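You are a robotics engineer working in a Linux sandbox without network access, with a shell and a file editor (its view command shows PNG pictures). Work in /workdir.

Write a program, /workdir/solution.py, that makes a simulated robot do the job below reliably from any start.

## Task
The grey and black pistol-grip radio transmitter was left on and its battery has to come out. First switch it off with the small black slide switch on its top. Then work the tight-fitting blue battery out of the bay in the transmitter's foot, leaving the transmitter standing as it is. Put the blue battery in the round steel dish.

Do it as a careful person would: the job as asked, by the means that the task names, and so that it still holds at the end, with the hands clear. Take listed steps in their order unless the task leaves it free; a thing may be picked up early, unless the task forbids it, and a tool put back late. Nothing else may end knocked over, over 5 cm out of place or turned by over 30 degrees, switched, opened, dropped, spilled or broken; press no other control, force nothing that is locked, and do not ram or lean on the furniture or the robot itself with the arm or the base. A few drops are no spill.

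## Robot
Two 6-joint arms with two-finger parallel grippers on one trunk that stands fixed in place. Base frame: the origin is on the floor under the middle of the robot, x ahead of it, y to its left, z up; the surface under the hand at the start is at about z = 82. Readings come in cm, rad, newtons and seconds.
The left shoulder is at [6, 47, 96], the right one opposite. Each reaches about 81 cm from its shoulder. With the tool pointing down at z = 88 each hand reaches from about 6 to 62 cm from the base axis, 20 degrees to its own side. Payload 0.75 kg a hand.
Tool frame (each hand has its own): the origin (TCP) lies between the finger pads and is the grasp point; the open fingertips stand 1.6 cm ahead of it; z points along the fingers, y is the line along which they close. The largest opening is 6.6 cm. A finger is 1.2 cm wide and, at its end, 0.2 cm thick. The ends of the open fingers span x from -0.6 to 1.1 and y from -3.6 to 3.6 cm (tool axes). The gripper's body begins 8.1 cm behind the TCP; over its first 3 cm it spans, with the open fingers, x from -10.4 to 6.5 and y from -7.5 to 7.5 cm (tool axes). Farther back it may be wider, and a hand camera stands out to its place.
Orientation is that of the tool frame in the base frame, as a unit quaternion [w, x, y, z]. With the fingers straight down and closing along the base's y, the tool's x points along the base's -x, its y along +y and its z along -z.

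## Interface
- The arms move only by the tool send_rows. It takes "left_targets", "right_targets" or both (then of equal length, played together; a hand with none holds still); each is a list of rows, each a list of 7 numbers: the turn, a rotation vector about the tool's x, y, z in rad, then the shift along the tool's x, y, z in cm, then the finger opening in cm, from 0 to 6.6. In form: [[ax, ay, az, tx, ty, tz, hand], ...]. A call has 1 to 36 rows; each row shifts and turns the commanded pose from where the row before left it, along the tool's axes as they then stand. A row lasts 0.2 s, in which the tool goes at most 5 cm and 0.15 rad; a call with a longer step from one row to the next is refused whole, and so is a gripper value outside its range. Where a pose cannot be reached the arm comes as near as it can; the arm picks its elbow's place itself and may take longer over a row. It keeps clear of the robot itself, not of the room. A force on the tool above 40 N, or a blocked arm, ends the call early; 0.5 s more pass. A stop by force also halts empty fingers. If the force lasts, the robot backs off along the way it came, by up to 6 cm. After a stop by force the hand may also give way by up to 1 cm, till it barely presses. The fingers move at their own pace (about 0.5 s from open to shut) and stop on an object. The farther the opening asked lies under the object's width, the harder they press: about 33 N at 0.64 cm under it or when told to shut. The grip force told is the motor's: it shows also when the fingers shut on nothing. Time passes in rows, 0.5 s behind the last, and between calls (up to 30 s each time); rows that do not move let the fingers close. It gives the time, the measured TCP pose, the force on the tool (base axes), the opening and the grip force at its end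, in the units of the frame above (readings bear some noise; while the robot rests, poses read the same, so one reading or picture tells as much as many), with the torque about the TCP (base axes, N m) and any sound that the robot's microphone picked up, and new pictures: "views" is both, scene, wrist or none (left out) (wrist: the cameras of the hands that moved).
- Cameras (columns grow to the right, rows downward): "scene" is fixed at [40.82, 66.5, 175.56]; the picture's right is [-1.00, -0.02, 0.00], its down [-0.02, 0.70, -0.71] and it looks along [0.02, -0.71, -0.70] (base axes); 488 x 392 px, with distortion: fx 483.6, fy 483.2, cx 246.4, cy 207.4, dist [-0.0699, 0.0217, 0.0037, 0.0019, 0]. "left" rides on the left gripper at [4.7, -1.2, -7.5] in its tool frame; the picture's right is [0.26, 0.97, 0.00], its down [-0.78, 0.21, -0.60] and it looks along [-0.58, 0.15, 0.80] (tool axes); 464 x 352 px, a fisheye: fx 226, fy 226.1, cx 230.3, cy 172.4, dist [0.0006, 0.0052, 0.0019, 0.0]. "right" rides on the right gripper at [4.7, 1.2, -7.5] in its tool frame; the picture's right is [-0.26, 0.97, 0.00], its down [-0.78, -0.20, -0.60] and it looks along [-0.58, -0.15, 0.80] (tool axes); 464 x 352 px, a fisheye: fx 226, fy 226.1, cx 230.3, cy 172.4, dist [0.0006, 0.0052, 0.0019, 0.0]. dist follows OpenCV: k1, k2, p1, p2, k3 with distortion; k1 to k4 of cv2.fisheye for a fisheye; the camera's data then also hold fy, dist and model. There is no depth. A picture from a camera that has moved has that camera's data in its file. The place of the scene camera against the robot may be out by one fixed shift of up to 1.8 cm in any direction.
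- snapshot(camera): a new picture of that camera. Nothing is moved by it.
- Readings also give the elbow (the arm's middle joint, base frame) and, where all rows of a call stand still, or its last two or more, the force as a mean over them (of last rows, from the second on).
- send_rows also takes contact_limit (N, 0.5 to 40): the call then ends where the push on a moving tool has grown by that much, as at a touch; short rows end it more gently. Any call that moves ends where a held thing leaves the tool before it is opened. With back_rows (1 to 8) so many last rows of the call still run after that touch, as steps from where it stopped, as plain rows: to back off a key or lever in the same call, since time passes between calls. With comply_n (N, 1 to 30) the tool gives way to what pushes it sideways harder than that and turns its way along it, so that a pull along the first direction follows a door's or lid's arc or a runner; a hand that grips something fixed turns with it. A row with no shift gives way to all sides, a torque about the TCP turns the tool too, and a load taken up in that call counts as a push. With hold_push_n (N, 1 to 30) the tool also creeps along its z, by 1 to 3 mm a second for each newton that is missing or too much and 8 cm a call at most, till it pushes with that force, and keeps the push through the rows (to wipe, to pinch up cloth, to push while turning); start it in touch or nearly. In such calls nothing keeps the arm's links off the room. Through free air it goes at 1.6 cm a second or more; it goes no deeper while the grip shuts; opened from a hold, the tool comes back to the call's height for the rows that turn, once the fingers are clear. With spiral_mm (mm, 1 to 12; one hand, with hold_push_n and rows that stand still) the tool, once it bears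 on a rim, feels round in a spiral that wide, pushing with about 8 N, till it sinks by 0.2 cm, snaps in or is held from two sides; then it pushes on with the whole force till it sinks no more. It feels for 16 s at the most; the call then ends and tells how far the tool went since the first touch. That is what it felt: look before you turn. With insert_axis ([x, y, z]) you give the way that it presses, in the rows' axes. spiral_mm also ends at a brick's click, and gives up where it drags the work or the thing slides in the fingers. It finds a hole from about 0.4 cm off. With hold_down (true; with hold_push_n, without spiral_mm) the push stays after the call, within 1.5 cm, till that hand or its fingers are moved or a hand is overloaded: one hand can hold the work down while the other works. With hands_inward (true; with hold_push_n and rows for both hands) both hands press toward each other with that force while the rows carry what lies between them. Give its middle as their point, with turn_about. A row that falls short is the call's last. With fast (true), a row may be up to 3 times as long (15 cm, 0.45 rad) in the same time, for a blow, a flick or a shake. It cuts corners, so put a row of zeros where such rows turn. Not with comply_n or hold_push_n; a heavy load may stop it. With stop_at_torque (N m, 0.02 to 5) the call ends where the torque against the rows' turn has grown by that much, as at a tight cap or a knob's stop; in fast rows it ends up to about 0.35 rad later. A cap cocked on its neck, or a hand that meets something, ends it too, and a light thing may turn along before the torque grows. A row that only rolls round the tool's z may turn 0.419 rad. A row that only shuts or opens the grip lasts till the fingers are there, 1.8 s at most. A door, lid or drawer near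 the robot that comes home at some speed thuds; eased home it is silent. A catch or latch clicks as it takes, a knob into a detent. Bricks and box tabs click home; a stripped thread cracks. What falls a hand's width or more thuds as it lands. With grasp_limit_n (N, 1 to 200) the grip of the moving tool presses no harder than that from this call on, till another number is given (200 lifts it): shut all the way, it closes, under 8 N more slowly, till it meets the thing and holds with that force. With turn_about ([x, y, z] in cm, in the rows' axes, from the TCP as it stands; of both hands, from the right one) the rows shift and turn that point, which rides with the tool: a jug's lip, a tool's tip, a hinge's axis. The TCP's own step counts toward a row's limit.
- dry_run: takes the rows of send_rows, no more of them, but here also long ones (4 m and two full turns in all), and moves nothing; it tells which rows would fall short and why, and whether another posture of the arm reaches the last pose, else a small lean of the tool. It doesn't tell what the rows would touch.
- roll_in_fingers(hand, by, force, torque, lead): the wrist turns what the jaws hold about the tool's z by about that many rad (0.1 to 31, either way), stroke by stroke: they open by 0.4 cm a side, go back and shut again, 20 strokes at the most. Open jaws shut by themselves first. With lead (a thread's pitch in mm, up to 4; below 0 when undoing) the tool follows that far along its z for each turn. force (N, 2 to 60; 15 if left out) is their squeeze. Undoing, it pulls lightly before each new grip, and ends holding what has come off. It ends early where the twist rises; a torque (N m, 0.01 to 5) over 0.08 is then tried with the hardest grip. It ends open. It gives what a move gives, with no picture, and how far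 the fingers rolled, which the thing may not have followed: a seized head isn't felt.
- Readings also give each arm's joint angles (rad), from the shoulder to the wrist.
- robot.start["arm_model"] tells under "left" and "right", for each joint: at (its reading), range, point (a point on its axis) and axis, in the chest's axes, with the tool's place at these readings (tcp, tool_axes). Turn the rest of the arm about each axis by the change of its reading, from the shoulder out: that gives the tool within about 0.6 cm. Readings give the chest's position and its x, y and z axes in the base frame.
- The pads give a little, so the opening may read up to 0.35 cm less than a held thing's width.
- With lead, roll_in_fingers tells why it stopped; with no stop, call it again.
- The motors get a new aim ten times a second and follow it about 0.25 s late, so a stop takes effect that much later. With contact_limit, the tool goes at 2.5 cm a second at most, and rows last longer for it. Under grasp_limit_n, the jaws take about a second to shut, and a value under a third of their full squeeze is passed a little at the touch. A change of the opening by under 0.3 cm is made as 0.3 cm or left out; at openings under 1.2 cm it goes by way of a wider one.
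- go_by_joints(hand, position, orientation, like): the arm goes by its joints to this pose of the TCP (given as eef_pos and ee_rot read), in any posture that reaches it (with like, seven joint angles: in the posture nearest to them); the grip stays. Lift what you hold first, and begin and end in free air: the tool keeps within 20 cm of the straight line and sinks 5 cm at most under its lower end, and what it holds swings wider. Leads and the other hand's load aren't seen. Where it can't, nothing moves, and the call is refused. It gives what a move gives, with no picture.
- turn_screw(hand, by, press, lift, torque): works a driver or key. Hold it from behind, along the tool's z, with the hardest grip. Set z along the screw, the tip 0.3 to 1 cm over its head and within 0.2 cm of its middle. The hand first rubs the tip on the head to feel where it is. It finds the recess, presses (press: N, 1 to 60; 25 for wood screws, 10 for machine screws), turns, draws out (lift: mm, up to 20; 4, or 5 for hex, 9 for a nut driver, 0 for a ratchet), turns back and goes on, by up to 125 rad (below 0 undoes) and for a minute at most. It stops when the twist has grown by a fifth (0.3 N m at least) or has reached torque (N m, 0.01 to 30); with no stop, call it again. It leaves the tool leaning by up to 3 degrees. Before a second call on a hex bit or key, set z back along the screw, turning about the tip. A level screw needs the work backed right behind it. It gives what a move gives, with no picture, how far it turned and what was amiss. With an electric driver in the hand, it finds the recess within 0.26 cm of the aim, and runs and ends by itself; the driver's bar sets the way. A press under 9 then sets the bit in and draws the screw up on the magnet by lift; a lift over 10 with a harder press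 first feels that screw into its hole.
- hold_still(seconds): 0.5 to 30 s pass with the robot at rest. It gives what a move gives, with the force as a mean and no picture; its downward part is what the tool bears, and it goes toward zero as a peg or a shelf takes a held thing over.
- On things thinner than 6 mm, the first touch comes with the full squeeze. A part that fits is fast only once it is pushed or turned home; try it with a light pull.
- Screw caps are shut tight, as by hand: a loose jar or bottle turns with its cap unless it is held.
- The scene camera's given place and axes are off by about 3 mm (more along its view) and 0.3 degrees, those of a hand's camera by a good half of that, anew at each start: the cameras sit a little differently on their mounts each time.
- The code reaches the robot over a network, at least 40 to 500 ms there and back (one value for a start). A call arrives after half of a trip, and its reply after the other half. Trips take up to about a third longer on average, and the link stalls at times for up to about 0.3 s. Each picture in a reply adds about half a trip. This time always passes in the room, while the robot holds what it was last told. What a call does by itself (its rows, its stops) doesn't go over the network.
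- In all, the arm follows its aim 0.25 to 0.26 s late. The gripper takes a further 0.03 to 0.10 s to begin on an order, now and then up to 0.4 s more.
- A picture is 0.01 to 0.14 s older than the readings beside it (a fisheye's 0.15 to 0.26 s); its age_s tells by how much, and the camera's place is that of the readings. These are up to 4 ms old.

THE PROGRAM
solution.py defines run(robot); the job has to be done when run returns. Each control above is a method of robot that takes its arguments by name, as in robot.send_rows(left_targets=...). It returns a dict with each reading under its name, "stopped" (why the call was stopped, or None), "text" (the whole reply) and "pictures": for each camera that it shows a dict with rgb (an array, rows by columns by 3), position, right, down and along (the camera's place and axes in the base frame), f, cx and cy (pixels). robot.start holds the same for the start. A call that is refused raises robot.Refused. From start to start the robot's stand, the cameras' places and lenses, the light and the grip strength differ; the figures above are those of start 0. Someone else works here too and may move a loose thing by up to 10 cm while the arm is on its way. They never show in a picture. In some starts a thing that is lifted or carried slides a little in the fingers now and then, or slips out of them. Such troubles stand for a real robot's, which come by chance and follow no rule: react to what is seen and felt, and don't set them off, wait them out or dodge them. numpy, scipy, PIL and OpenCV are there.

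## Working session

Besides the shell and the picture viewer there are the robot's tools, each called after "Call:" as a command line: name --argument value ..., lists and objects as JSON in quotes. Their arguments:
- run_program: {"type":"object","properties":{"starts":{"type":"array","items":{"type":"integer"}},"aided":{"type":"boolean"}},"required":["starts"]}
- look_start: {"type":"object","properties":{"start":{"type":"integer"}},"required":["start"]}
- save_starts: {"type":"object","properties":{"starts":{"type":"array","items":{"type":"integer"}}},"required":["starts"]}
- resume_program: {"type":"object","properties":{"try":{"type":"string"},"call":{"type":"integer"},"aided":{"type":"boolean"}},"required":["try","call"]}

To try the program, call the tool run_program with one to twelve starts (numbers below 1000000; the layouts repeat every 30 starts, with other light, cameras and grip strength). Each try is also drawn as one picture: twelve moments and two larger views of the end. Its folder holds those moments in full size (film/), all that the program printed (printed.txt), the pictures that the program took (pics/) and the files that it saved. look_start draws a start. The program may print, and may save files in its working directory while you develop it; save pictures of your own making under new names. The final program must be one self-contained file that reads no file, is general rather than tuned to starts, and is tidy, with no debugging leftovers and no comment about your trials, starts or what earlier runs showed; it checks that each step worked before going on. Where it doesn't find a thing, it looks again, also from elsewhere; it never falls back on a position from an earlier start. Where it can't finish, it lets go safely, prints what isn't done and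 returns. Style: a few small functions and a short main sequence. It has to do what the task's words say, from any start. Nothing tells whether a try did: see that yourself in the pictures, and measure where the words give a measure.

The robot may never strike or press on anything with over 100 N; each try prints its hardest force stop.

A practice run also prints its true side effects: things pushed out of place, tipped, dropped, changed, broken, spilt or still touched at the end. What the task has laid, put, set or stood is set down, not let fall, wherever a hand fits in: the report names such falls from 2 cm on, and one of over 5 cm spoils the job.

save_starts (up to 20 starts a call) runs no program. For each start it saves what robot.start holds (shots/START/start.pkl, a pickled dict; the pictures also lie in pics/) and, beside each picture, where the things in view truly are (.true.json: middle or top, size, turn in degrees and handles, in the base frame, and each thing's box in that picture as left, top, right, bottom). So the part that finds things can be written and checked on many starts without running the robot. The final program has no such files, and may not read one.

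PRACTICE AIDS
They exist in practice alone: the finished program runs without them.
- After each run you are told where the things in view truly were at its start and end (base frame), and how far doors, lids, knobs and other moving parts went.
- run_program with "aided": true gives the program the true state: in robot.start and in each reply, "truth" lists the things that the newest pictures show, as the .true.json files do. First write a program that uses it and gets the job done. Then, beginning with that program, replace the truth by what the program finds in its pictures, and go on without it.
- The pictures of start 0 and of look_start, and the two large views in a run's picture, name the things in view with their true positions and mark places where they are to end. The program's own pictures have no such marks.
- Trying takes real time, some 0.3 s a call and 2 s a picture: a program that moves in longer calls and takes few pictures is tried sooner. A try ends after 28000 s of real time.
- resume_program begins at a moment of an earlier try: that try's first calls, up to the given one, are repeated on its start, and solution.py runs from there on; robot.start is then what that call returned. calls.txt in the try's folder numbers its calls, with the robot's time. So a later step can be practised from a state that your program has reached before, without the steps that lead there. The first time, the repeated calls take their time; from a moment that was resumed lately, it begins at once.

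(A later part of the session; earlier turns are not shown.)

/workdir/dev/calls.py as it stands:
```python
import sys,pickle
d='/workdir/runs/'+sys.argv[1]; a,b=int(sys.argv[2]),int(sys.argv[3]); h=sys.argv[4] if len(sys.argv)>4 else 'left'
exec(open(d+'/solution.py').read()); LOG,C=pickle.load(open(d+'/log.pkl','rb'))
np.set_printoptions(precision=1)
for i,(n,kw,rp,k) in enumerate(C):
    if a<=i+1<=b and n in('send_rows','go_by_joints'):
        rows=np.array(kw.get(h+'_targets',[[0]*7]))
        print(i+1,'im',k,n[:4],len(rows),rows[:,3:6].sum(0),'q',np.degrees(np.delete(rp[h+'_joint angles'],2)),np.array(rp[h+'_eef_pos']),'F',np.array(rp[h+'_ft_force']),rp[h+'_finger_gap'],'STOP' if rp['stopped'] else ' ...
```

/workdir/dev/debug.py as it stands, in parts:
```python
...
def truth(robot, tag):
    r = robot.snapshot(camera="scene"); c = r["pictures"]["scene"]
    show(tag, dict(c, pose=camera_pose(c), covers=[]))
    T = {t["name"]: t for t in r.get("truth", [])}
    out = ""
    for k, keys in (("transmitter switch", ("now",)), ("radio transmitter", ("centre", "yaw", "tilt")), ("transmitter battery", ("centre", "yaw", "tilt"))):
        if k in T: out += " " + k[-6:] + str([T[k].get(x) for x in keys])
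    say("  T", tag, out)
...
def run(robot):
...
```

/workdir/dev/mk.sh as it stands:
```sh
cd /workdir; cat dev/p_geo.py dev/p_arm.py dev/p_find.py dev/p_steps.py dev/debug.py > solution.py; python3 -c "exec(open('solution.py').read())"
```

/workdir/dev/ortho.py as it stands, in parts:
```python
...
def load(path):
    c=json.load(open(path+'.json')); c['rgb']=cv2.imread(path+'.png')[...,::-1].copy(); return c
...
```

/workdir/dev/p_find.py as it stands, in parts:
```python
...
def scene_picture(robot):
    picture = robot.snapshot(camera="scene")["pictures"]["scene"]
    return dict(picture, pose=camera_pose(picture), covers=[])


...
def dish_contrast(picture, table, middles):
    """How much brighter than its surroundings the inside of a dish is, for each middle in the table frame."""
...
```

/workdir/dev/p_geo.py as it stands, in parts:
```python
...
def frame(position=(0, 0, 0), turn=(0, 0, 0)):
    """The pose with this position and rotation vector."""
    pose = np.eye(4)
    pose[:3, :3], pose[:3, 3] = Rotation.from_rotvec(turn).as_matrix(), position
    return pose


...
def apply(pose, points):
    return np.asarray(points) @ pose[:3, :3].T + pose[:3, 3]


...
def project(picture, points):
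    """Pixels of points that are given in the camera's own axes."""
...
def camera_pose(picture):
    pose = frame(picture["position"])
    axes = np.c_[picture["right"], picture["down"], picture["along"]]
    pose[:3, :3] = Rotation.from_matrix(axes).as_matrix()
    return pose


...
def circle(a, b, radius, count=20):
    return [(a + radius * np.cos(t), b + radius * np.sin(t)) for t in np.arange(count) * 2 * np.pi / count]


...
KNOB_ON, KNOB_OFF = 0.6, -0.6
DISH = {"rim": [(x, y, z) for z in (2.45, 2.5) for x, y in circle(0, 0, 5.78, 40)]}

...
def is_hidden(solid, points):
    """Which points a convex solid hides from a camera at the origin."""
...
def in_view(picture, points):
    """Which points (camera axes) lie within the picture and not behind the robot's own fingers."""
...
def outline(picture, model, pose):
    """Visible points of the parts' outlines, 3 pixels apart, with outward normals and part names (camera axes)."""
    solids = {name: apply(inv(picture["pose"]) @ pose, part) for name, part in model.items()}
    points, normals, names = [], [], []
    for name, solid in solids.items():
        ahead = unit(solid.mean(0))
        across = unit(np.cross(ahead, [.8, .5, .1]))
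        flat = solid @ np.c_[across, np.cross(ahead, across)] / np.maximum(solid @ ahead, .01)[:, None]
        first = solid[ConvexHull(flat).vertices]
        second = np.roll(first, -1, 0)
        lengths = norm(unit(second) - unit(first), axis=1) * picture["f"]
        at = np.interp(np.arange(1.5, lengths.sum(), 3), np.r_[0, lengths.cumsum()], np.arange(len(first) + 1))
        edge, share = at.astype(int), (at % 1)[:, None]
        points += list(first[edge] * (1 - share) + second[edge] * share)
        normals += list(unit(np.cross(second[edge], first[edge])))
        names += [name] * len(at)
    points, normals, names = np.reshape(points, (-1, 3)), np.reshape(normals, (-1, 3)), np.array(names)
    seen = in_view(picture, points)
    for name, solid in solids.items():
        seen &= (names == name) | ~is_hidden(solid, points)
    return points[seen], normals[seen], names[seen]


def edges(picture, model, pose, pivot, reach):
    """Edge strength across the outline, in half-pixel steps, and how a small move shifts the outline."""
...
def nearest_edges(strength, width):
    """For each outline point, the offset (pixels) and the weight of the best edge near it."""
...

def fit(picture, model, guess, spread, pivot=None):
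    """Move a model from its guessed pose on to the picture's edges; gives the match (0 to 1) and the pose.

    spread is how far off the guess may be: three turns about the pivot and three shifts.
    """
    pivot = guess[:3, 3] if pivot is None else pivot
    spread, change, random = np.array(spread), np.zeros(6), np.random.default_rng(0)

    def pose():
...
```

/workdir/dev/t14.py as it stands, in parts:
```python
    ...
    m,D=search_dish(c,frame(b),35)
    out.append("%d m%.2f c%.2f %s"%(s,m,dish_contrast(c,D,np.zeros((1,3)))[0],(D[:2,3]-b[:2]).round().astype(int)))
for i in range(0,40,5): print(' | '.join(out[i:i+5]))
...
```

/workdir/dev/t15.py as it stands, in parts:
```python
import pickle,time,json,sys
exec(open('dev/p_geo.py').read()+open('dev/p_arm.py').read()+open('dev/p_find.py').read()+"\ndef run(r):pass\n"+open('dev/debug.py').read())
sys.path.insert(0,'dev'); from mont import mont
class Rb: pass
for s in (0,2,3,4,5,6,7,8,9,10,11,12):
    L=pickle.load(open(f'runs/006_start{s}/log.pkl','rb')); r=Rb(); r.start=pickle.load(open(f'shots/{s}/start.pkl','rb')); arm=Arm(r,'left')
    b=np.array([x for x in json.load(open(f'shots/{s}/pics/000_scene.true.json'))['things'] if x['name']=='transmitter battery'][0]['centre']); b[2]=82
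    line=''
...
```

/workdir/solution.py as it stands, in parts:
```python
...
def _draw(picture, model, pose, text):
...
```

```bash
cd /workdir && python3 dev/calls.py 010_start0 60 140 && python3 - <<'E'
import pickle
s=pickle.load(open('shots/0/start.pkl','rb'))
import numpy as np
m=s['arm_model']['left']
for k in m: print(k, m[k])
E
```

```text
60 im 16 send 1 [-2.3 -0.3 -1. ] q [ 63.5  60.6  45.9 -66.9  61.2  93.1] [49.5 -4.1 87.7] F [-3.2  8.1 -3.9] 6.6  
63 im 17 send 4 [1.5 0.4 3.9] q [ 60.8  66.1  37.  -65.7  60.5  88.4] [52.5 -3.8 86.7] F [-13.5  23.    4.4] 6.6  
64 im 17 send 1 [ 0.1 -0.3 -0.3] q [ 60.9  66.2  36.8 -65.7  60.3  88.7] [52.4 -4.  86.7] F [-10.5  18.2   4.6] 6.6  
67 im 18 send 1 [-0.2  0.1 -0.2] q [ 61.   66.3  36.5 -65.2  60.8  87.8] [52.3 -4.  86.7] F [-11.7  22.6   2.8] 6.6  
68 im 18 send 1 [-0.4 -0.2 -0. ] q [ 61.1  66.4  35.6 -65.9  60.8  88.2] [52.5 -4.2 87.3] F [-13.   25.2   4.1] 6.6  
69 im 18 send 1 [0.5 0.4 0.3] q [ 61.1  66.6  35.7 -64.4  61.   87.3] [52.2 -4.1 86.6] F [-9.7 17.8  3.6] 6.6  
70 im 18 send 1 [-0.4  0.   0. ] q [ 61.   66.6  35.7 -65.3  61.1  87.8] [52.4 -4.  86.8] F [-10.3  17.7   4. ] 6.6  
73 im 19 send 1 [ 0.9 -0.1  0.2] q [ 61.   66.7  37.1 -65.6  60.1  89.4] [52.3 -4.  85.9] F [  5.1 -10.7   1.8] 6.6  
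74 im 19 send 1 [-0.2 -0.3 -0.3] q [ 61.1  66.7  37.6 -67.1  59.9  90.2] [52.4 -4.  86. ] F [-4.4  9.1  0.6] 6.6  
75 im 19 send 1 [-0.1  0.  -0.1] q [ 61.2  66.7  37.6 -67.4  60.1  90. ] [52.2 -4.  86. ] F [-8.9 18.4  2.6] 6.6  
76 im 19 send 1 [-0.1 -0.1 -0.1] q [ 61.3  66.8  38.  -68.   60.1  91.4] [52.2 -4.  85.9] F [  6.9 -13.2  -1.9] 6.6  
77 im 19 send 1 [-0.3 -0.1 -0.1] q [ 61.4  66.8  38.2 -69.1  60.2  92.2] [52.2 -4.  86.1] F [  8.4 -13.1  -1. ] 6.6  
78 im 19 send 1 [-0.2 -0.2 -0. ] q [ 61.5  66.7  37.7 -69.5  60.   91.9] [52.3 -4.3 86.6] F [ 3.8 -8.   0.2] 6.6  
81 im 20 send 1 [-0.   0.5  0.6] q [ 61.1  66.7  36.5 -68.1  60.2  90.2] [52.6 -4.2 87. ] F [-7.  11.5  3.1] 6.6  
82 im 20 send 1 [0.7 0.2 0.4] q [ 61.   67.2  36.1 -67.7  60.5  90.2] [52.7 -4.  86.5] F [-5.7 10.6  4. ] 6.6  
83 im 20 send 1 [0.3 0.1 0.2] q [ 60.8  67.6  35.7 -66.3  60.8  88.8] [52.7 -3.7 85.9] F [-9.2 13.8  3.5] 6.6  
84 im 20 send 1 [-0.3 -0.3 -0.3] q [ 60.9  68.   35.2 -67.2  60.9  89.2] [52.8 -3.9 86.1] F [-11.8  25.1   4.5] 6.6  
85 im 20 send 1 [-0.1 -0.  -0.1] q [ 60.9  68.   35.3 -67.4  61.   89.5] [52.7 -3.9 86. ] F [ 5.1 -5.9  1. ] 6.6  
86 im 20 send 1 [-0.1 -0.1 -0.1] q [ 61.2  68.   35.5 -68.1  61.2  90.2] [52.6 -3.9 86.1] F [-5.4 11.1  2.4] 6.6  
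89 im 21 send 3 [-0.  0.  0.] q [ 61.3  68.1  35.3 -68.1  61.2  90.1] [52.5 -4.  86.1] F [-9.9 19.7  3.8] 1.96  
90 im 21 send 2 [-2.4 -0.2 -1. ] q [ 61.3  68.   35.2 -67.6  61.4  89.1] [52.5 -4.  86.1] F [ 1.9 -0.6 -6.6] 1.96  
93 im 22 send 2 [-0.5 -0.  -0.3] q [ 61.3  67.8  34.6 -67.   61.8  88. ] [52.5 -4.  86.7] F [-0.3  2.3 -7.8] 1.96  
96 im 23 send 3 [-0.5 -0.  -0.3] q [ 61.3  67.4  34.4 -66.7  62.1  87.5] [52.5 -4.  87.2] F [  6.5 -11.   -8.4] 1.96  
99 im 24 send 5 [ 1.7  0.1 -4.1] q [ 65.   60.   48.2 -69.7  63.   96.1] [48.2 -4.1 87.8] F [ 13.1 -25.7  -8.7] 1.96  
102 im 25 send 5 [ 1.6  0.1 -4.3] q [ 68.2  53.3  55.7 -62.6  64.5  95.1] [43.6 -4.1 88.8] F [  8.8 -20.7  -7.4] 1.96  
105 im 26 send 7 [ 0.3  6.8 -0.6] q [ 66.5  39.5  81.7 -69.1  57.9 107.3] [42.5  2.6 89.2] F [  6.7 -18.   -5.8] 1.96  
108 im 27 send 6 [-0.8  5.4  2.4] q [ 60.6  32.7  96.1 -79.3  48.6 114.1] [44.9  7.9 88.8] F [  7.1 -14.   -6.9] 1.96  
111 im 28 send 6 [-0.8  5.7  1.9] q [ 53.8  27.5 106.2 -89.5  42.3 121.6] [47.2 13.5 88.8] F [  6.7 -12.3  -8. ] 1.96  
114 im 29 send 2 [-0.1  1.2  0.7] q [ 52.   27.4 106.8 -90.8  41.4 122.5] [48.1 14.6 88.7] F [  7.2 -11.7  -7.6] 1.96  
117 im 30 send 3 [-0.2  0.1  3.2] q [ 47.3  28.8  98.1 -70.3  36.2  98.8] [50.9 14.8 88.5] F [-10.3   8.4   3.1] 1.96  
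120 im 31 send 3 [ 1.  -0.4  2.3] q [ 46.3  32.6  96.9 -74.7  33.6 102.9] [51.9 14.4 86.1] F [-9.8  9.3  4.2] 1.96  
122 im 32 send 5 [ 1.3 -0.1  1.1] q [ 46.3  34.5  96.7 -78.2  33.1 107.4] [52.1 14.2 84.8] F [-8.3  6.1  8.1] 1.96  
124 im 33 send 3 [-0.  0.  0.] q [ 46.3  34.6  96.6 -78.1  33.1 107.4] [52.1 14.2 84.8] F [-1.6  1.1  0. ] 3.76  
125 im 33 send 5 [-2.7  0.1 -4.8] q [ 47.9  28.9  98.8 -70.5  35.7  99.8] [50.3 14.4 88. ] F [11.7 -9.6 -7.9] 3.76  
126 im 33 send 3 [ 0. -0. -0.] q [ 47.9  28.9  98.9 -70.4  35.7 100.1] [50.3 14.4 88. ] F [ 1.9 -1.8  0.5] 6.56  
127 im 33 send 4 [ 0.  0. -5.] q [ 51.7  21.4 103.9 -66.7  39.4  98.2] [46.6 14.5 91.4] F [ 9.5 -9.1 -5.9] 6.56  
130 im 34 send 1 [0 0 0] q [ 51.7  21.3 104.  -66.7  39.5  98.2] [46.5 14.5 91.4] F [ 8.1 -9.6 -6.3] 6.56  
131 im 34 send 1 [0 0 0] q [ 51.7  21.2 104.1 -66.7  39.6  98.2] [46.5 14.6 91.5] F [ 7.6 -8.  -4.2] 6.56  
132 im 34 go_b 1 [0 0 0] q [ 51.7  21.2 104.1 -66.7  39.6  98.2] [46.5 14.6 91.5] F [ 6.3 -7.4 -5.3] 6.56  
133 im 34 go_b 1 [0 0 0] q [  0.5 -17.9  91.6  -0.4 108.4   0.6] [ 30.5  46.9 114.8] F [ 2.2 -1.5 -7.5] 6.56  
134 im 34 go_b 1 [0 0 0] q [  0.4 -18.   91.4  -0.3 108.5   0.5] [ 30.5  46.9 115. ] F [ 3.2 -0.6 -5.5] 6.56  
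at [0.00227, -0.3351, 0.0, 1.58424, -0.0014, 1.89979, 0.00105]
range [[-3.05433, 3.05433], [-1.81514, 1.22173], [0.0, 0.0], [0.03491, 3.10669], [-3.05433, 3.05433], [-1.8326, 2.19911], [-3.05433, 3.05433]]
point [[6.0, 47.0, -4.81], [6.0, 47.0, 0.0], [6.0, 47.0, 0.0], [1.76, 47.01, 30.29], [20.73, 46.97, 36.61], [30.22, 46.94, 39.77], [30.14, 46.96, 29.3]]
axis [[0.0, 0.0, -1.0], [0.0023, 1.0, 0.0], [0.0, 0.0, 0.0], [0.0023, 1.0, 0.0], [-0.9487, 0.0022, -0.3162], [0.0019, 1.0, 0.0013], [0.0073, -0.0013, 1.0]]
slides [False, False, False, False, False, False, False]
tcp [30.08, 46.97, 19.8]
tool_axes [[-1.0, 0.0, 0.0065], [0.0, 1.0, 0.0013], [-0.0065, 0.0013, -1.0]]
```

```bash
cd /workdir && python3 - <<'E'
import pickle,cv2,numpy as np
exec(open('solution.py').read())
ims=[]
for r in ('009_start9','010_start0','010_start2','010_start4','010_start5','010_start6'):
    LOG,C=pickle.load(open(f'runs/{r}/log.pkl','rb'))
    row=[_draw(l[1],l[2],l[3],'%s %d %.2f'%(r[4:],i,l[4])) for i,l in enumerate(LOG) if l[0]=='dish']
    row=(row+[row[0]*0]*6)[:6]
    ims.append(np.hstack([cv2.resize(i,None,fx=.7,fy=.7,interpolation=cv2.INTER_AREA) for i in row]))
cv2.imwrite('dev/c.png',np.vstack(ims))
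E
```

```text
(no output)
```

View /workdir/dev/c.png

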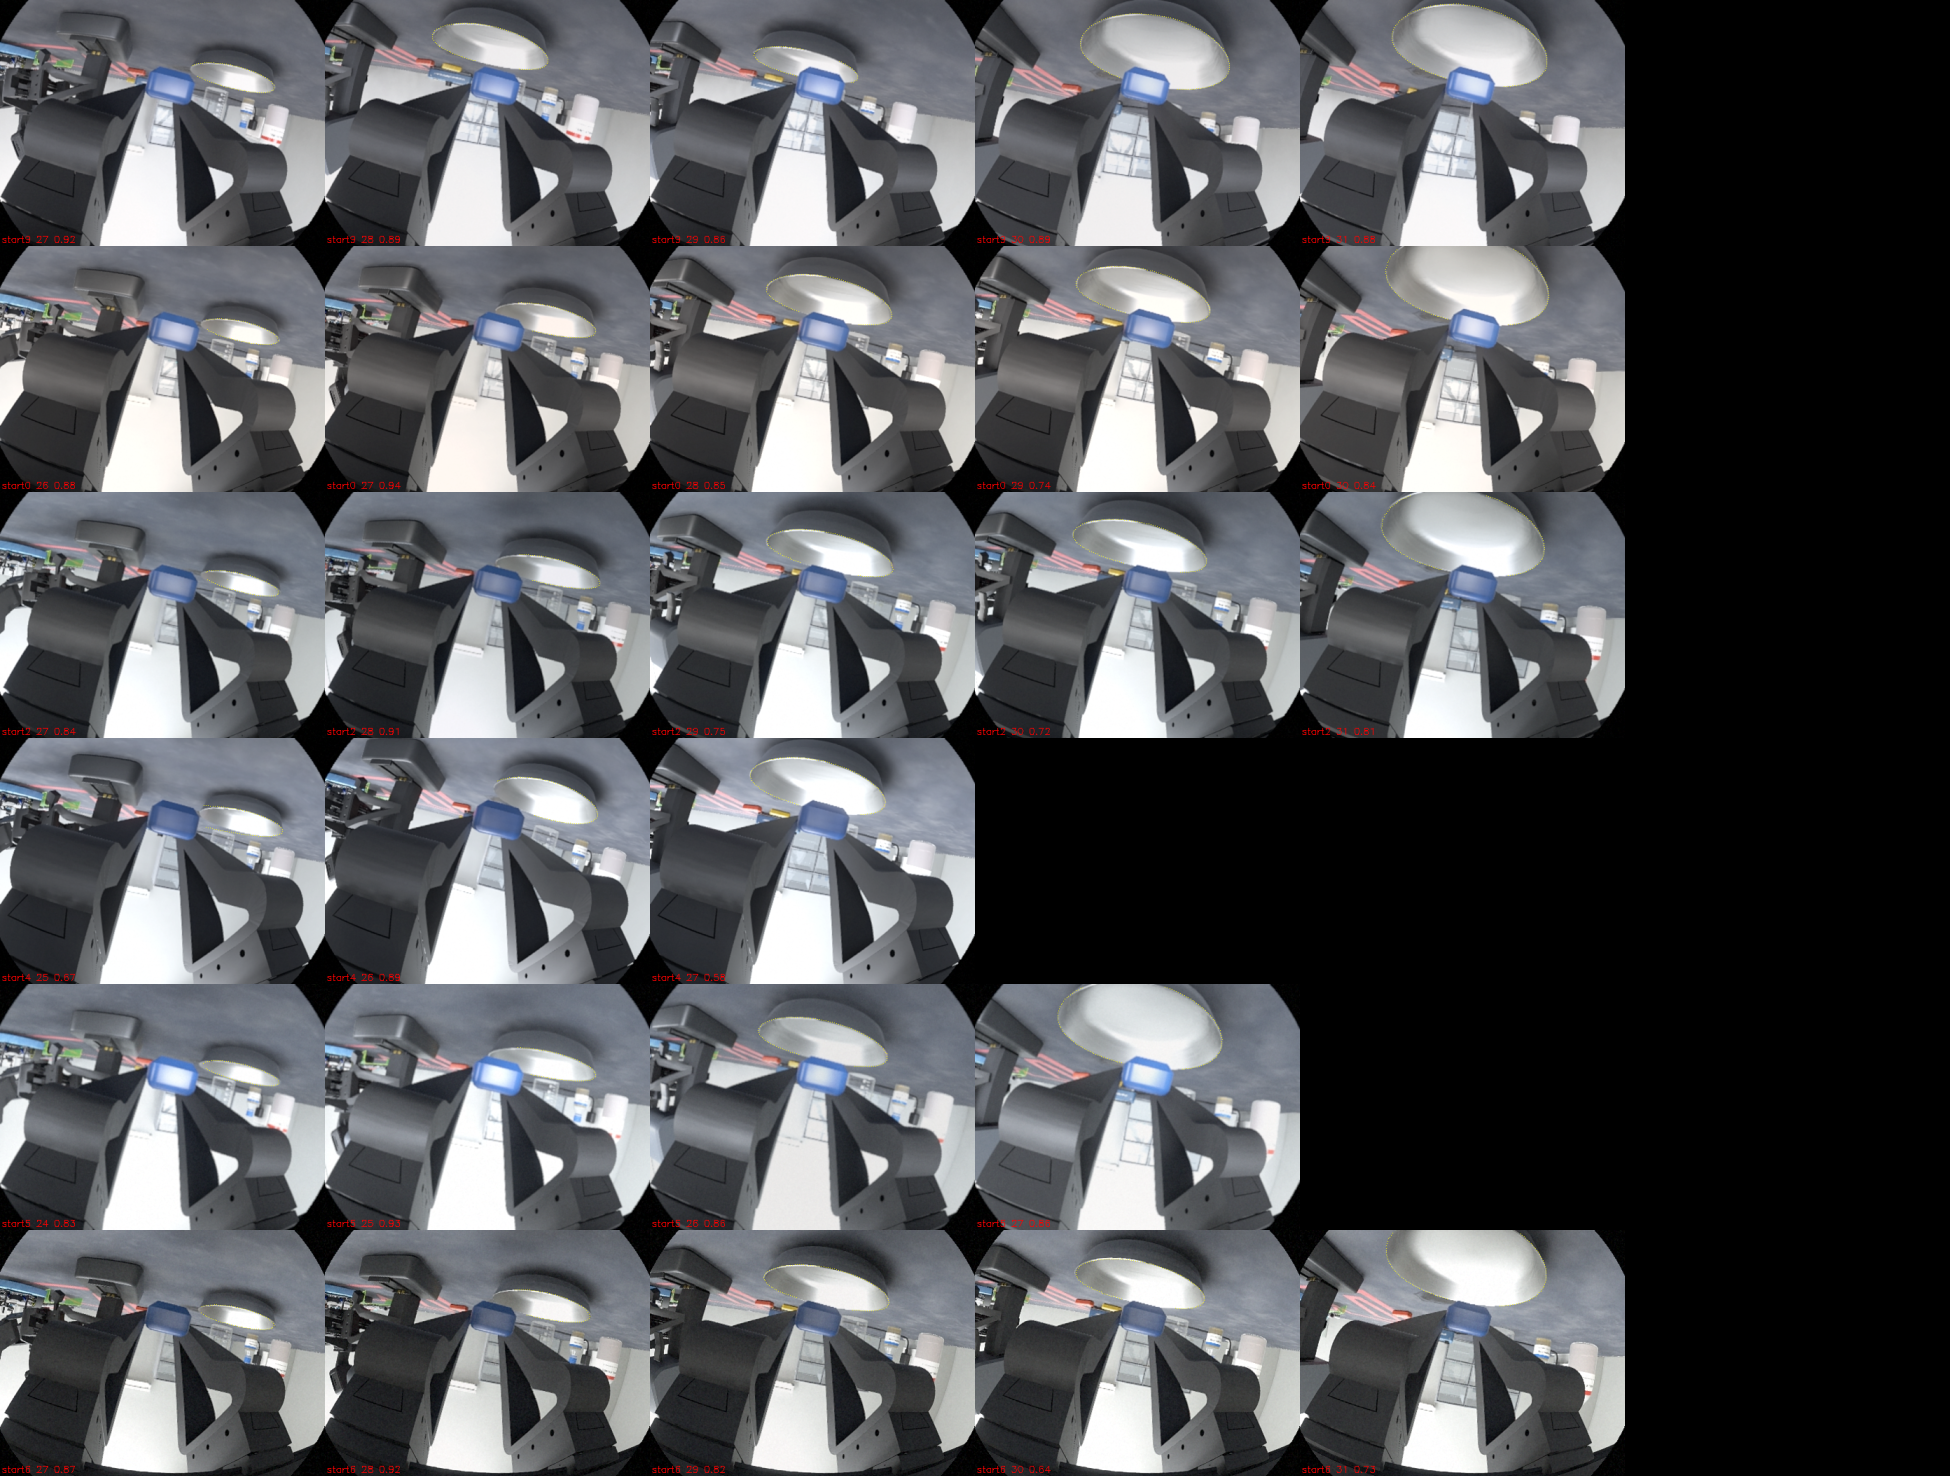

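```bash
cd /workdir && cat > dev/t17.py <<'E'
import pickle,time,json,sys
exec(open('dev/p_geo.py').read()+open('dev/p_arm.py').read()+open('dev/p_find.py').read()+"\ndef run(r):pass\n"+open('dev/debug.py').read())
out=[];ims=[]
for s in range(40):
    st=pickle.load(open(f'shots/{s}/start.pkl','rb')); c=st['pictures']['scene']; c=dict(c,pose=camera_pose(c),covers=[])
    T={x['name']:x for x in json.load(open(f'shots/{s}/pics/000_scene.true.json'))['things']}
    b=np.array(T['transmitter battery']['centre']); b[2]=82; t=time.time()
    m,D=fit(c,DISH,frame(b+[0,18,0]),[.003]*3+[.9,.9,.5],c['pose'][:3,3])
    k=dish_contrast(c,D,np.zeros((1,3)))[0]
    u=project(c,apply(inv(c['pose']),b+[0,18,2])).astype(int)
    im=c['rgb'][u[1]-40:u[1]+40,u[0]-48:u[0]+48,::-1].copy(); im=cv2.resize(im,None,fx=2,fy=2,interpolation=cv2.INTER_CUBIC)
    cv2.putText(im,'%d m%.2f c%.2f'%(s,m,k),(2,12),0,.45,(0,0,255),1); ims.append(im)
cv2.imwrite('dev/c.png',np.vstack([np.hstack(ims[i:i+8]) for i in range(0,40,8)]))
E
python3 dev/t17.py
```

```text
Traceback (most recent call last):
  File "/workdir/dev/t17.py", line 13, in <module>
    cv2.imwrite('dev/c.png',np.vstack([np.hstack(ims[i:i+8]) for i in range(0,40,8)]))
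                                       ~~~~~~~~~^^^^^^^^^^^^
ValueError: all the input array dimensions except for the concatenation axis must match exactly, but along dimension 0, the array at index 0 has size 160 and the array at index 1 has size 156
```

```bash
cd /workdir && sed -i 's/im=c\[.rgb.\]\[u\[1\]-40:u\[1\]+40,u\[0\]-48:u\[0\]+48,::-1\].copy()/im=cv2.getRectSubPix(c["rgb"][...,::-1].copy(),(96,80),(float(u[0]),float(u[1])))/' dev/t17.py && python3 dev/t17.py
```

```text
(no output)
```

View /workdir/dev/c.png

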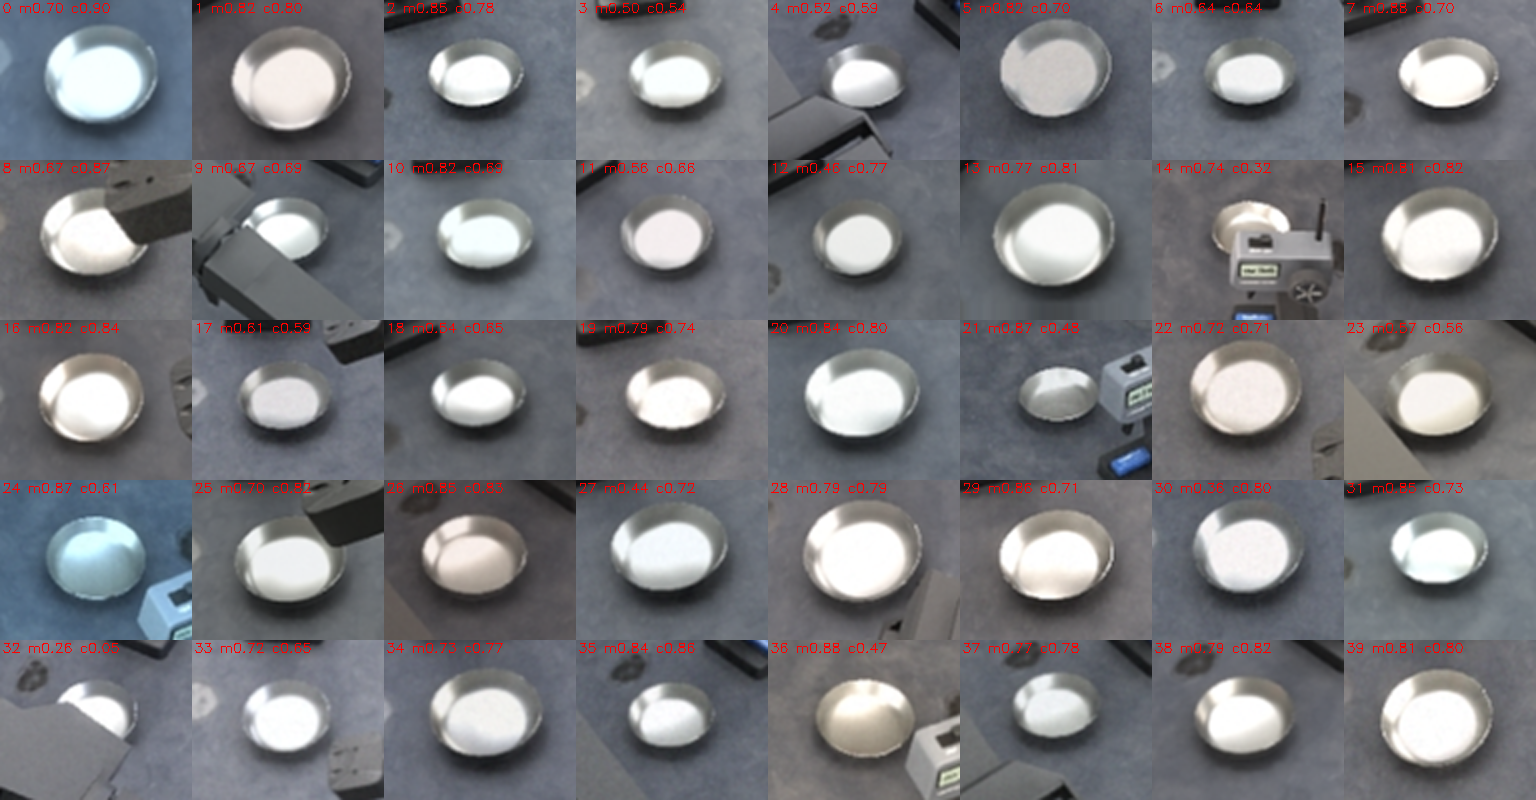

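```bash
cd /workdir && cat > dev/t18.py <<'E'
import pickle,time,json,sys,warnings
from multiprocessing import Pool
exec(open('dev/p_geo.py').read()+open('dev/p_arm.py').read()+open('dev/p_find.py').read()+"\ndef run(r):pass\n"+open('dev/debug.py').read())
def feats(c,pose):
    grey=np.log(cv2.GaussianBlur(c["rgb"].min(2).astype(np.float32),(0,0),1)+20)
    out=[]
    for r,n in ((1.5,8),(3,16),(4,16),(7.2,24)):
        P=apply(inv(c['pose'])@pose,[(x,y,2.5) for x,y in circle(0,0,r,n)])
        v=cv2.remap(grey,project(c,P)[None].astype(np.float32),None,cv2.INTER_LINEAR)[0]
        out.append(np.where(in_view(c,P),v,np.nan))
    return out
def one(s):
    st=pickle.load(open(f'shots/{s}/start.pkl','rb')); c=st['pictures']['scene']; c=dict(c,pose=camera_pose(c),covers=[])
    T={x['name']:x for x in json.load(open(f'shots/{s}/pics/000_scene.true.json'))['things']}
    b=np.array(T['transmitter battery']['centre']); b[2]=82
    steps=np.arange(-35,35.1); mid=np.array([(x,y,0) for x in steps for y in steps]); table=frame((45,10,82))
    con=dish_contrast(c,table,mid).reshape(len(steps),-1)
    peaks=np.flatnonzero((con==cv2.dilate(con,np.ones((3,3))))&(con>.1)); R=[]
    for p in peaks[np.argsort(-con.flat[peaks])[:12]]:
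        m,pose=fit(c,DISH,table@frame(mid[p]),[.003]*3+[.9,.9,.5],c['pose'][:3,3])
        R.append((m,dish_contrast(c,pose,np.zeros((1,3)))[0],pose[:3,3]-b-[0,18,0],feats(c,pose),con.flat[p]))
    return R
if __name__=='__main__':
    cv2.setNumThreads(1)
    with Pool(4) as p: R=p.map(one,range(40))
    pickle.dump(R,open('/tmp/dishc.pkl','wb'))
    for s,r in enumerate(R):
        t=[x for x in r if norm(x[2][:2])<3.5]; f=sorted([x for x in r if norm(x[2][:2])>6],key=lambda x:-x[0]*x[1])[:2]
        print(s,' '.join('T m%.2f c%.2f %s'%(x[0],x[1],x[2].round(1)) for x in sorted(t,key=lambda x:-x[0])[:1]),'|',' '.join('m%.2f c%.2f %s'%(x[0],x[1],x[2][:2].round().astype(int)) for x in f))
E
nproc; OMP_NUM_THREADS=1 python3 dev/t18.py
```

```text
2
0 T m0.69 c0.90 [-0.6 -0.7  0.3] | m0.35 c0.15 [ 19 -21] m0.35 c0.12 [ 19 -21]
1 T m0.83 c0.80 [-0.1  0.2  0.4] | m0.56 c0.49 [ 29 -44] m0.38 c0.16 [  0 -37]
2 T m0.84 c0.78 [ 0.2 -1.   0.2] | m0.49 c0.25 [-40 -19] m0.52 c0.23 [-39 -18]
3 T m0.49 c0.55 [-0.1  0.7 -1.2] | m0.36 c0.21 [-35 -19] m0.40 c0.15 [-32 -20]
4 T m0.55 c0.58 [-1.4  0.6 -0.8] | m0.44 c0.27 [16 30] m0.49 c0.24 [ 24 -34]
5 T m0.79 c0.71 [-0.4 -1.4  0.2] | m0.41 c0.39 [-36  25] m0.40 c0.36 [-36  25]
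6 T m0.65 c0.63 [-0.6  1.4 -0.1] | m0.53 c0.18 [19 23] m0.55 c0.16 [19 23]
7 T m0.88 c0.70 [-1.2 -0.2  0.5] | m0.39 c0.19 [ -4 -44] m0.43 c0.11 [ -6 -45]
8 T m0.67 c0.88 [ 0.2 -1.   0.1] | m0.43 c0.10 [-28 -21] m0.32 c0.09 [25 14]
9 T m0.66 c0.70 [ 1.7 -1.2  0.1] | m0.46 c0.69 [17 26] m0.44 c0.70 [24 24]
10 T m0.80 c0.69 [-0.7 -1.1 -0.2] | m0.51 c0.12 [  5 -44] m0.50 c0.11 [  4 -44]
11 T m0.55 c0.67 [ 0.3  0.4 -0.8] | m0.33 c0.09 [ 21 -22] m0.49 c0.04 [ -6 -33]
12 T m0.46 c0.77 [ 1.1  0.8 -0.7] | m0.53 c0.32 [-42   9] m0.52 c0.32 [-42   9]
13 T m0.76 c0.81 [-0.1 -0.7  0.4] | m0.32 c0.15 [ -8 -37] m0.33 c0.10 [ 26 -22]
14 T m0.71 c0.36 [ 0.4  2.3 -0.2] | m0.55 c0.60 [16 32] m0.51 c0.29 [-38 -17]
15 T m0.77 c0.82 [-0.2 -0.8  0.1] | m0.31 c0.05 [ -3 -24] m0.24 c0.01 [-39  11]
16 T m0.80 c0.84 [ 0.5 -0.5  0.1] | m0.62 c0.22 [ 31 -44] m0.40 c0.26 [  6 -39]
17 T m0.62 c0.59 [ 0.1  1.1 -0.9] | m0.46 c0.07 [-32 -16] m0.37 c0.05 [  0 -25]
18 T m0.53 c0.64 [ 0.8  0.8 -0.7] | m0.32 c0.10 [-26 -25] m0.34 c0.08 [-27  -2]
19 T m0.82 c0.74 [-0.3  0.3  0.9] | m0.34 c0.20 [  0 -44] m0.37 c0.14 [ -2 -45]
20 T m0.87 c0.80 [ 0.2 -0.2  1. ] | m0.26 c0.17 [-23   1] m0.24 c0.17 [-23   2]
21 T m0.85 c0.49 [ 1.1  0.9 -0.1] | m0.47 c0.34 [21 -2] m0.51 c0.29 [19 -2]
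22 T m0.73 c0.71 [ 0.3 -1.1  0.8] | m0.39 c0.20 [  5 -40] m0.44 c0.13 [  7 -40]
23 T m0.58 c0.55 [-1.   0.6 -0.6] | m0.55 c0.39 [ 21 -36] m0.56 c0.27 [31 26]
24 T m0.87 c0.61 [-0.1  0.   0.3] | m0.44 c0.40 [17 29] m0.46 c0.37 [  6 -12]
25 T m0.70 c0.82 [-0.1  0.4  0.6] | m0.43 c0.24 [-27 -25] m0.38 c0.05 [ -6 -14]
26 T m0.83 c0.83 [ 1.  -0.1  0.2] | m0.56 c0.26 [ 22 -37] m0.60 c0.23 [ 22 -38]
27 T m0.66 c0.78 [-0.2 -1.7  0.1] | m0.36 c0.10 [ 20 -21] m0.25 c0.03 [-24 -29]
28 T m0.77 c0.79 [ 0.4 -1.   0.4] | m0.49 c0.34 [ 11 -38] m0.50 c0.31 [ 11 -38]
29 T m0.85 c0.71 [-0.2 -0.6  0.2] | m0.29 c0.04 [-35  13] m0.32 c0.02 [-37   7]
30 T m0.62 c0.83 [ 0.1 -1.8 -0. ] | m0.44 c0.26 [  6 -40] m0.39 c0.28 [  6 -40]
31 T m0.83 c0.73 [-0.4 -1.7  0.2] | m0.34 c0.53 [25 13] m0.37 c0.25 [-35 -13]
32  | m0.40 c0.57 [17 27] m0.37 c0.61 [17 27]
33 T m0.71 c0.65 [ 0.5 -0.8 -0. ] | m0.36 c0.20 [  7 -38] m0.43 c0.16 [ 10 -37]
34 T m0.71 c0.77 [-0.6 -0.7  0.3] | m0.47 c0.25 [  8 -45] m0.38 c0.08 [ 19 -21]
35 T m0.84 c0.86 [ 0.5 -0.5  0.1] | m0.36 c0.11 [23  7] m0.24 c0.15 [ 10 -33]
36 T m0.87 c0.48 [ 0.1  0.3 -0.1] | m0.39 c0.54 [17 29] m0.47 c0.32 [13 -9]
37 T m0.74 c0.79 [ 2.1 -1.5  0.2] | m0.50 c0.29 [ 24 -36] m0.39 c0.21 [ 27 -32]
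38 T m0.78 c0.83 [ 0.7 -0.2  0.2] | m0.61 c0.39 [ 21 -37] m0.62 c0.36 [ 21 -37]
39 T m0.81 c0.80 [0.4 0.  0.4] | m0.49 c0.32 [ 10 -36] m0.47 c0.27 [ 10 -36]
```

```bash
cd /workdir && cat > dev/t19.py <<'E'
import pickle,numpy as np,warnings
warnings.simplefilter('ignore')
R=pickle.load(open('/tmp/dishc.pkl','rb')); norm=np.linalg.norm; P=np.nanpercentile
forms={
'now':lambda m,f:m*np.clip((np.nanmedian(np.r_[f[0],f[2]])-P(f[3],70))/.4,0,1),
'mc':lambda m,f:m*(np.nanmedian(np.r_[f[0],f[2]])-P(f[3],70)),
'm*c(30,85)':lambda m,f:m*(P(np.r_[f[0],f[1]],30)-P(f[3],85)),
'm*c(50,90)':lambda m,f:m*(P(np.r_[f[0],f[1]],50)-P(f[3],90)),
'm*clip c(50,90)':lambda m,f:m*np.clip((P(np.r_[f[0],f[1]],50)-P(f[3],90))/.4,0,1),
'm*clip c(30,85)':lambda m,f:m*np.clip((P(np.r_[f[0],f[1]],30)-P(f[3],85))/.4,0,1),
'm*clip c(30,90)':lambda m,f:m*np.clip((P(np.r_[f[0],f[1]],30)-P(f[3],90))/.4,0,1),
'm*clip c(20,95)':lambda m,f:m*np.clip((P(np.r_[f[0],f[1]],20)-P(f[3],95))/.3,0,1),
'm*clip c(50,95)':lambda m,f:m*np.clip((P(np.r_[f[0],f[1]],50)-P(f[3],95))/.4,0,1),
}
for k,F in forms.items():
    T=[];Fa=[]
    for s,r in enumerate(R):
        T.append((max([F(x[0],x[3]) for x in r if norm(x[2][:2])<3.5]+[0]),s)); Fa.append((max([F(x[0],x[3]) for x in r if norm(x[2][:2])>6]+[0]),s))
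    print(k,'T',' '.join('%.2f(%d)'%t for t in sorted(T)[:8]),' F',' '.join('%.2f(%d)'%t for t in sorted(Fa)[::-1][:5]))
E
python3 dev/t19.py
```

```text
now T 0.00(32) 0.46(12) 0.49(3) 0.53(18) 0.55(4) 0.55(11) 0.58(23) 0.62(30)  F 0.56(1) 0.55(14) 0.50(32) 0.48(2) 0.48(23)
mc T 0.00(32) 0.27(3) 0.28(14) 0.30(4) 0.30(23) 0.35(12) 0.37(11) 0.37(18)  F 0.33(9) 0.31(1) 0.30(23) 0.24(24) 0.24(14)
m*c(30,85) T 0.00(32) 0.13(14) 0.21(18) 0.21(3) 0.22(4) 0.25(23) 0.28(36) 0.31(17)  F 0.26(1) 0.25(2) 0.20(23) 0.17(31) 0.17(9)
m*c(50,90) T 0.00(32) 0.06(14) 0.24(3) 0.25(4) 0.29(17) 0.29(18) 0.31(23) 0.32(11)  F 0.32(1) 0.29(26) 0.26(2) 0.18(12) 0.18(31)
m*clip c(50,90) T 0.00(32) 0.15(14) 0.46(12) 0.49(3) 0.53(18) 0.55(4) 0.55(11) 0.58(23)  F 0.56(1) 0.48(2) 0.45(12) 0.41(26) 0.34(31)
m*clip c(30,85) T 0.00(32) 0.32(14) 0.46(12) 0.49(3) 0.53(18) 0.55(4) 0.55(11) 0.58(23)  F 0.56(1) 0.48(2) 0.45(23) 0.43(9) 0.40(32)
m*clip c(30,90) T 0.00(32) 0.08(14) 0.46(12) 0.47(18) 0.48(4) 0.49(3) 0.55(21) 0.55(11)  F 0.56(1) 0.48(2) 0.35(12) 0.34(31) 0.29(23)
m*clip c(20,95) T 0.00(14) 0.00(32) 0.04(36) 0.19(18) 0.25(4) 0.42(3) 0.46(12) 0.47(6)  F 0.49(1) 0.48(2) 0.34(31) 0.20(19) 0.13(23)
m*clip c(50,95) T 0.00(32) 0.07(14) 0.41(4) 0.45(36) 0.46(12) 0.49(3) 0.53(18) 0.55(11)  F 0.56(1) 0.48(2) 0.45(12) 0.41(26) 0.34(31)
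```

```bash
cd /workdir && python3 - <<'E'
import re
s=open('dev/p_geo.py').read()
s=s.replace('''DISH = {"rim": [(x, y, z) for z in (2.45, 2.5) for x, y in circle(0, 0, 5.78, 40)]}''',
'''DISH = {name: [(x, y, z + dz) for dz in (0, -.05) for x, y in circle(0, 0, radius, 40)]
        for name, radius, z in (("opening", 5.78, 2.5), ("floor", 4.25, .4))}''')
s=s.replace('''        seen &= (names == name) | ~is_hidden(solid, points)
''','''        seen &= (names == name) | (is_hidden(solid, points) == (name == "opening"))
''')
s=s.replace('''    """Visible points of the parts' outlines, 3 pixels apart, with outward normals and part names (camera axes)."""''',
'''    """Visible points of the parts' outlines, 3 pixels apart, with outward normals and part names (camera axes).

    Parts hide each other; but where a model has an opening, its other parts are seen only through that.
    """''')
s=s.replace('''def fit(picture, model, guess''','''def part_matches(picture, model, pose):
    """For each part, how well (0 to 1) each point of its outline lies on an edge."""
    strength, _, names = edges(picture, model, pose, pose[:3, 3], 3)
    weight = nearest_edges(strength, 1.1)[1]
    return {name: weight[names == name] for name in model}


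def fit(picture, model, guess''')
open('dev/p_geo.py','w').write(s)
E
cat > dev/t20.py <<'E'
import pickle,time,json,sys,warnings
exec(open('dev/p_geo.py').read()+open('dev/p_arm.py').read()+open('dev/p_find.py').read()+"\ndef run(r):pass\n"+open('dev/debug.py').read())
D=[]
for r in ('009_start9','010_start0','010_start2','010_start4','010_start5','010_start6','010_start3'):
    LOG,C=pickle.load(open(f'runs/{r}/log.pkl','rb'))
    D+=[(l[1],l[3]) for l in LOG if l[0]=='dish' and l[4]>.7]
S=[]
for s in (0,1,2,5,7,10,13,15,16,19,20,22,26,28,29,31,35,38,39):
    st=pickle.load(open(f'shots/{s}/start.pkl','rb')); c=st['pictures']['scene']; c=dict(c,pose=camera_pose(c),covers=[])
    T={x['name']:x for x in json.load(open(f'shots/{s}/pics/000_scene.true.json'))['things']}
    b=np.array(T['transmitter battery']['centre']); b[2]=82
    S.append((c,fit(c,{'opening':DISH['opening']},frame(b+[0,18,0]),[.003]*3+[.9,.9,.5],c['pose'][:3,3])[1]))
np.set_printoptions(precision=2)
for nm,L in (('hand',D),('scene',S)):
  for z in (.1,.25,.4,.6):
    row=[]
    for rad in (3.8,4,4.2,4.4,4.6,4.8):
        M=dict(DISH,floor=[(x,y,z+dz) for dz in (0,-.05) for x,y in circle(0,0,rad,40)])
        w=np.concatenate([part_matches(c,M,p)['floor'] for c,p in L]); row.append(w.mean())
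    print(nm,z,np.array(row),len(w)/len(L))
E
python3 dev/t20.py
```

```text
hand 0.1 [0.1  0.12 0.16 0.2  0.19 0.18] 36.458333333333336
hand 0.25 [0.17 0.19 0.18 0.17 0.14 0.13] 37.208333333333336
hand 0.4 [0.19 0.14 0.1  0.11 0.12 0.2 ] 38.125
hand 0.6 [0.08 0.08 0.1  0.19 0.23 0.17] 39.333333333333336
scene 0.1 [0.19 0.3  0.41 0.47 0.52 0.52] 24.68421052631579
scene 0.25 [0.18 0.31 0.45 0.53 0.55 0.52] 25.736842105263158
scene 0.4 [0.17 0.32 0.5  0.58 0.57 0.49] 26.63157894736842
scene 0.6 [0.17 0.36 0.57 0.63 0.55 0.44] 28.36842105263158
```

```bash
cd /workdir && sed -i 's/("floor", 4.25, .4)/("floor", 4.4, .45)/' dev/p_geo.py && cat > dev/t18.py <<'E'
import pickle,time,json,sys,warnings
from multiprocessing import Pool
exec(open('dev/p_geo.py').read()+open('dev/p_arm.py').read()+open('dev/p_find.py').read()+"\ndef run(r):pass\n"+open('dev/debug.py').read())
def one(s):
    st=pickle.load(open(f'shots/{s}/start.pkl','rb')); c=st['pictures']['scene']; c=dict(c,pose=camera_pose(c),covers=[])
    T={x['name']:x for x in json.load(open(f'shots/{s}/pics/000_scene.true.json'))['things']}
    b=np.array(T['transmitter battery']['centre']); b[2]=82
    steps=np.arange(-35,35.1); mid=np.array([(x,y,0) for x in steps for y in steps]); table=frame((45,10,82))
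    con=dish_contrast(c,table,mid).reshape(len(steps),-1)
    peaks=np.flatnonzero((con==cv2.dilate(con,np.ones((3,3))))&(con>.1)); R=[]
    for p in peaks[np.argsort(-con.flat[peaks])[:10]]:
        m,pose=fit(c,DISH,table@frame(mid[p]),[.003]*3+[.9,.9,.5],c['pose'][:3,3])
        w=part_matches(c,DISH,pose)
        R.append((m,dish_contrast(c,pose,np.zeros((1,3)))[0],pose[:3,3]-b-[0,18,0],[w[k].sum()/max(len(w[k]),1) for k in DISH]))
    return R
if __name__=='__main__':
    cv2.setNumThreads(1)
    with Pool(2) as p: R=p.map(one,range(40))
    pickle.dump(R,open('/tmp/dishc.pkl','wb'))
    cl=lambda x:np.clip(x[1]/.4,0,1)
    for k,F in dict(mean=lambda x:x[0]*cl(x),mx=lambda x:max(x[3])*cl(x),mix=lambda x:(max(x[3])+x[0])/2*cl(x),c5=lambda x:max(x[3])*np.clip(x[1]/.5,0,1)).items():
        T=[];Fa=[]
        for s,r in enumerate(R):
            T.append((max([F(x) for x in r if norm(x[2][:2])<3.5]+[0]),s)); Fa.append((max([F(x) for x in r if norm(x[2][:2])>6]+[0]),s))
        print(k,'T',' '.join('%.2f(%d)'%t for t in sorted(T)[:8]),' F',' '.join('%.2f(%d)'%t for t in sorted(Fa)[::-1][:5]))
E
OMP_NUM_THREADS=1 python3 dev/t18.py
```

```text
mean T 0.00(32) 0.58(8) 0.59(14) 0.62(23) 0.65(3) 0.65(4) 0.66(9) 0.66(27)  F 0.60(1) 0.53(14) 0.51(9) 0.47(38) 0.45(12)
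mx T 0.00(32) 0.62(23) 0.63(3) 0.64(8) 0.64(14) 0.65(27) 0.66(9) 0.67(34)  F 0.65(1) 0.54(14) 0.52(38) 0.51(9) 0.51(24)
mix T 0.00(32) 0.61(8) 0.62(14) 0.62(23) 0.64(3) 0.65(27) 0.66(9) 0.67(13)  F 0.63(1) 0.53(14) 0.51(9) 0.50(38) 0.47(24)
c5 T 0.00(32) 0.54(14) 0.62(23) 0.63(3) 0.64(8) 0.65(27) 0.66(9) 0.67(34)  F 0.65(1) 0.54(14) 0.51(9) 0.42(38) 0.41(24)
```

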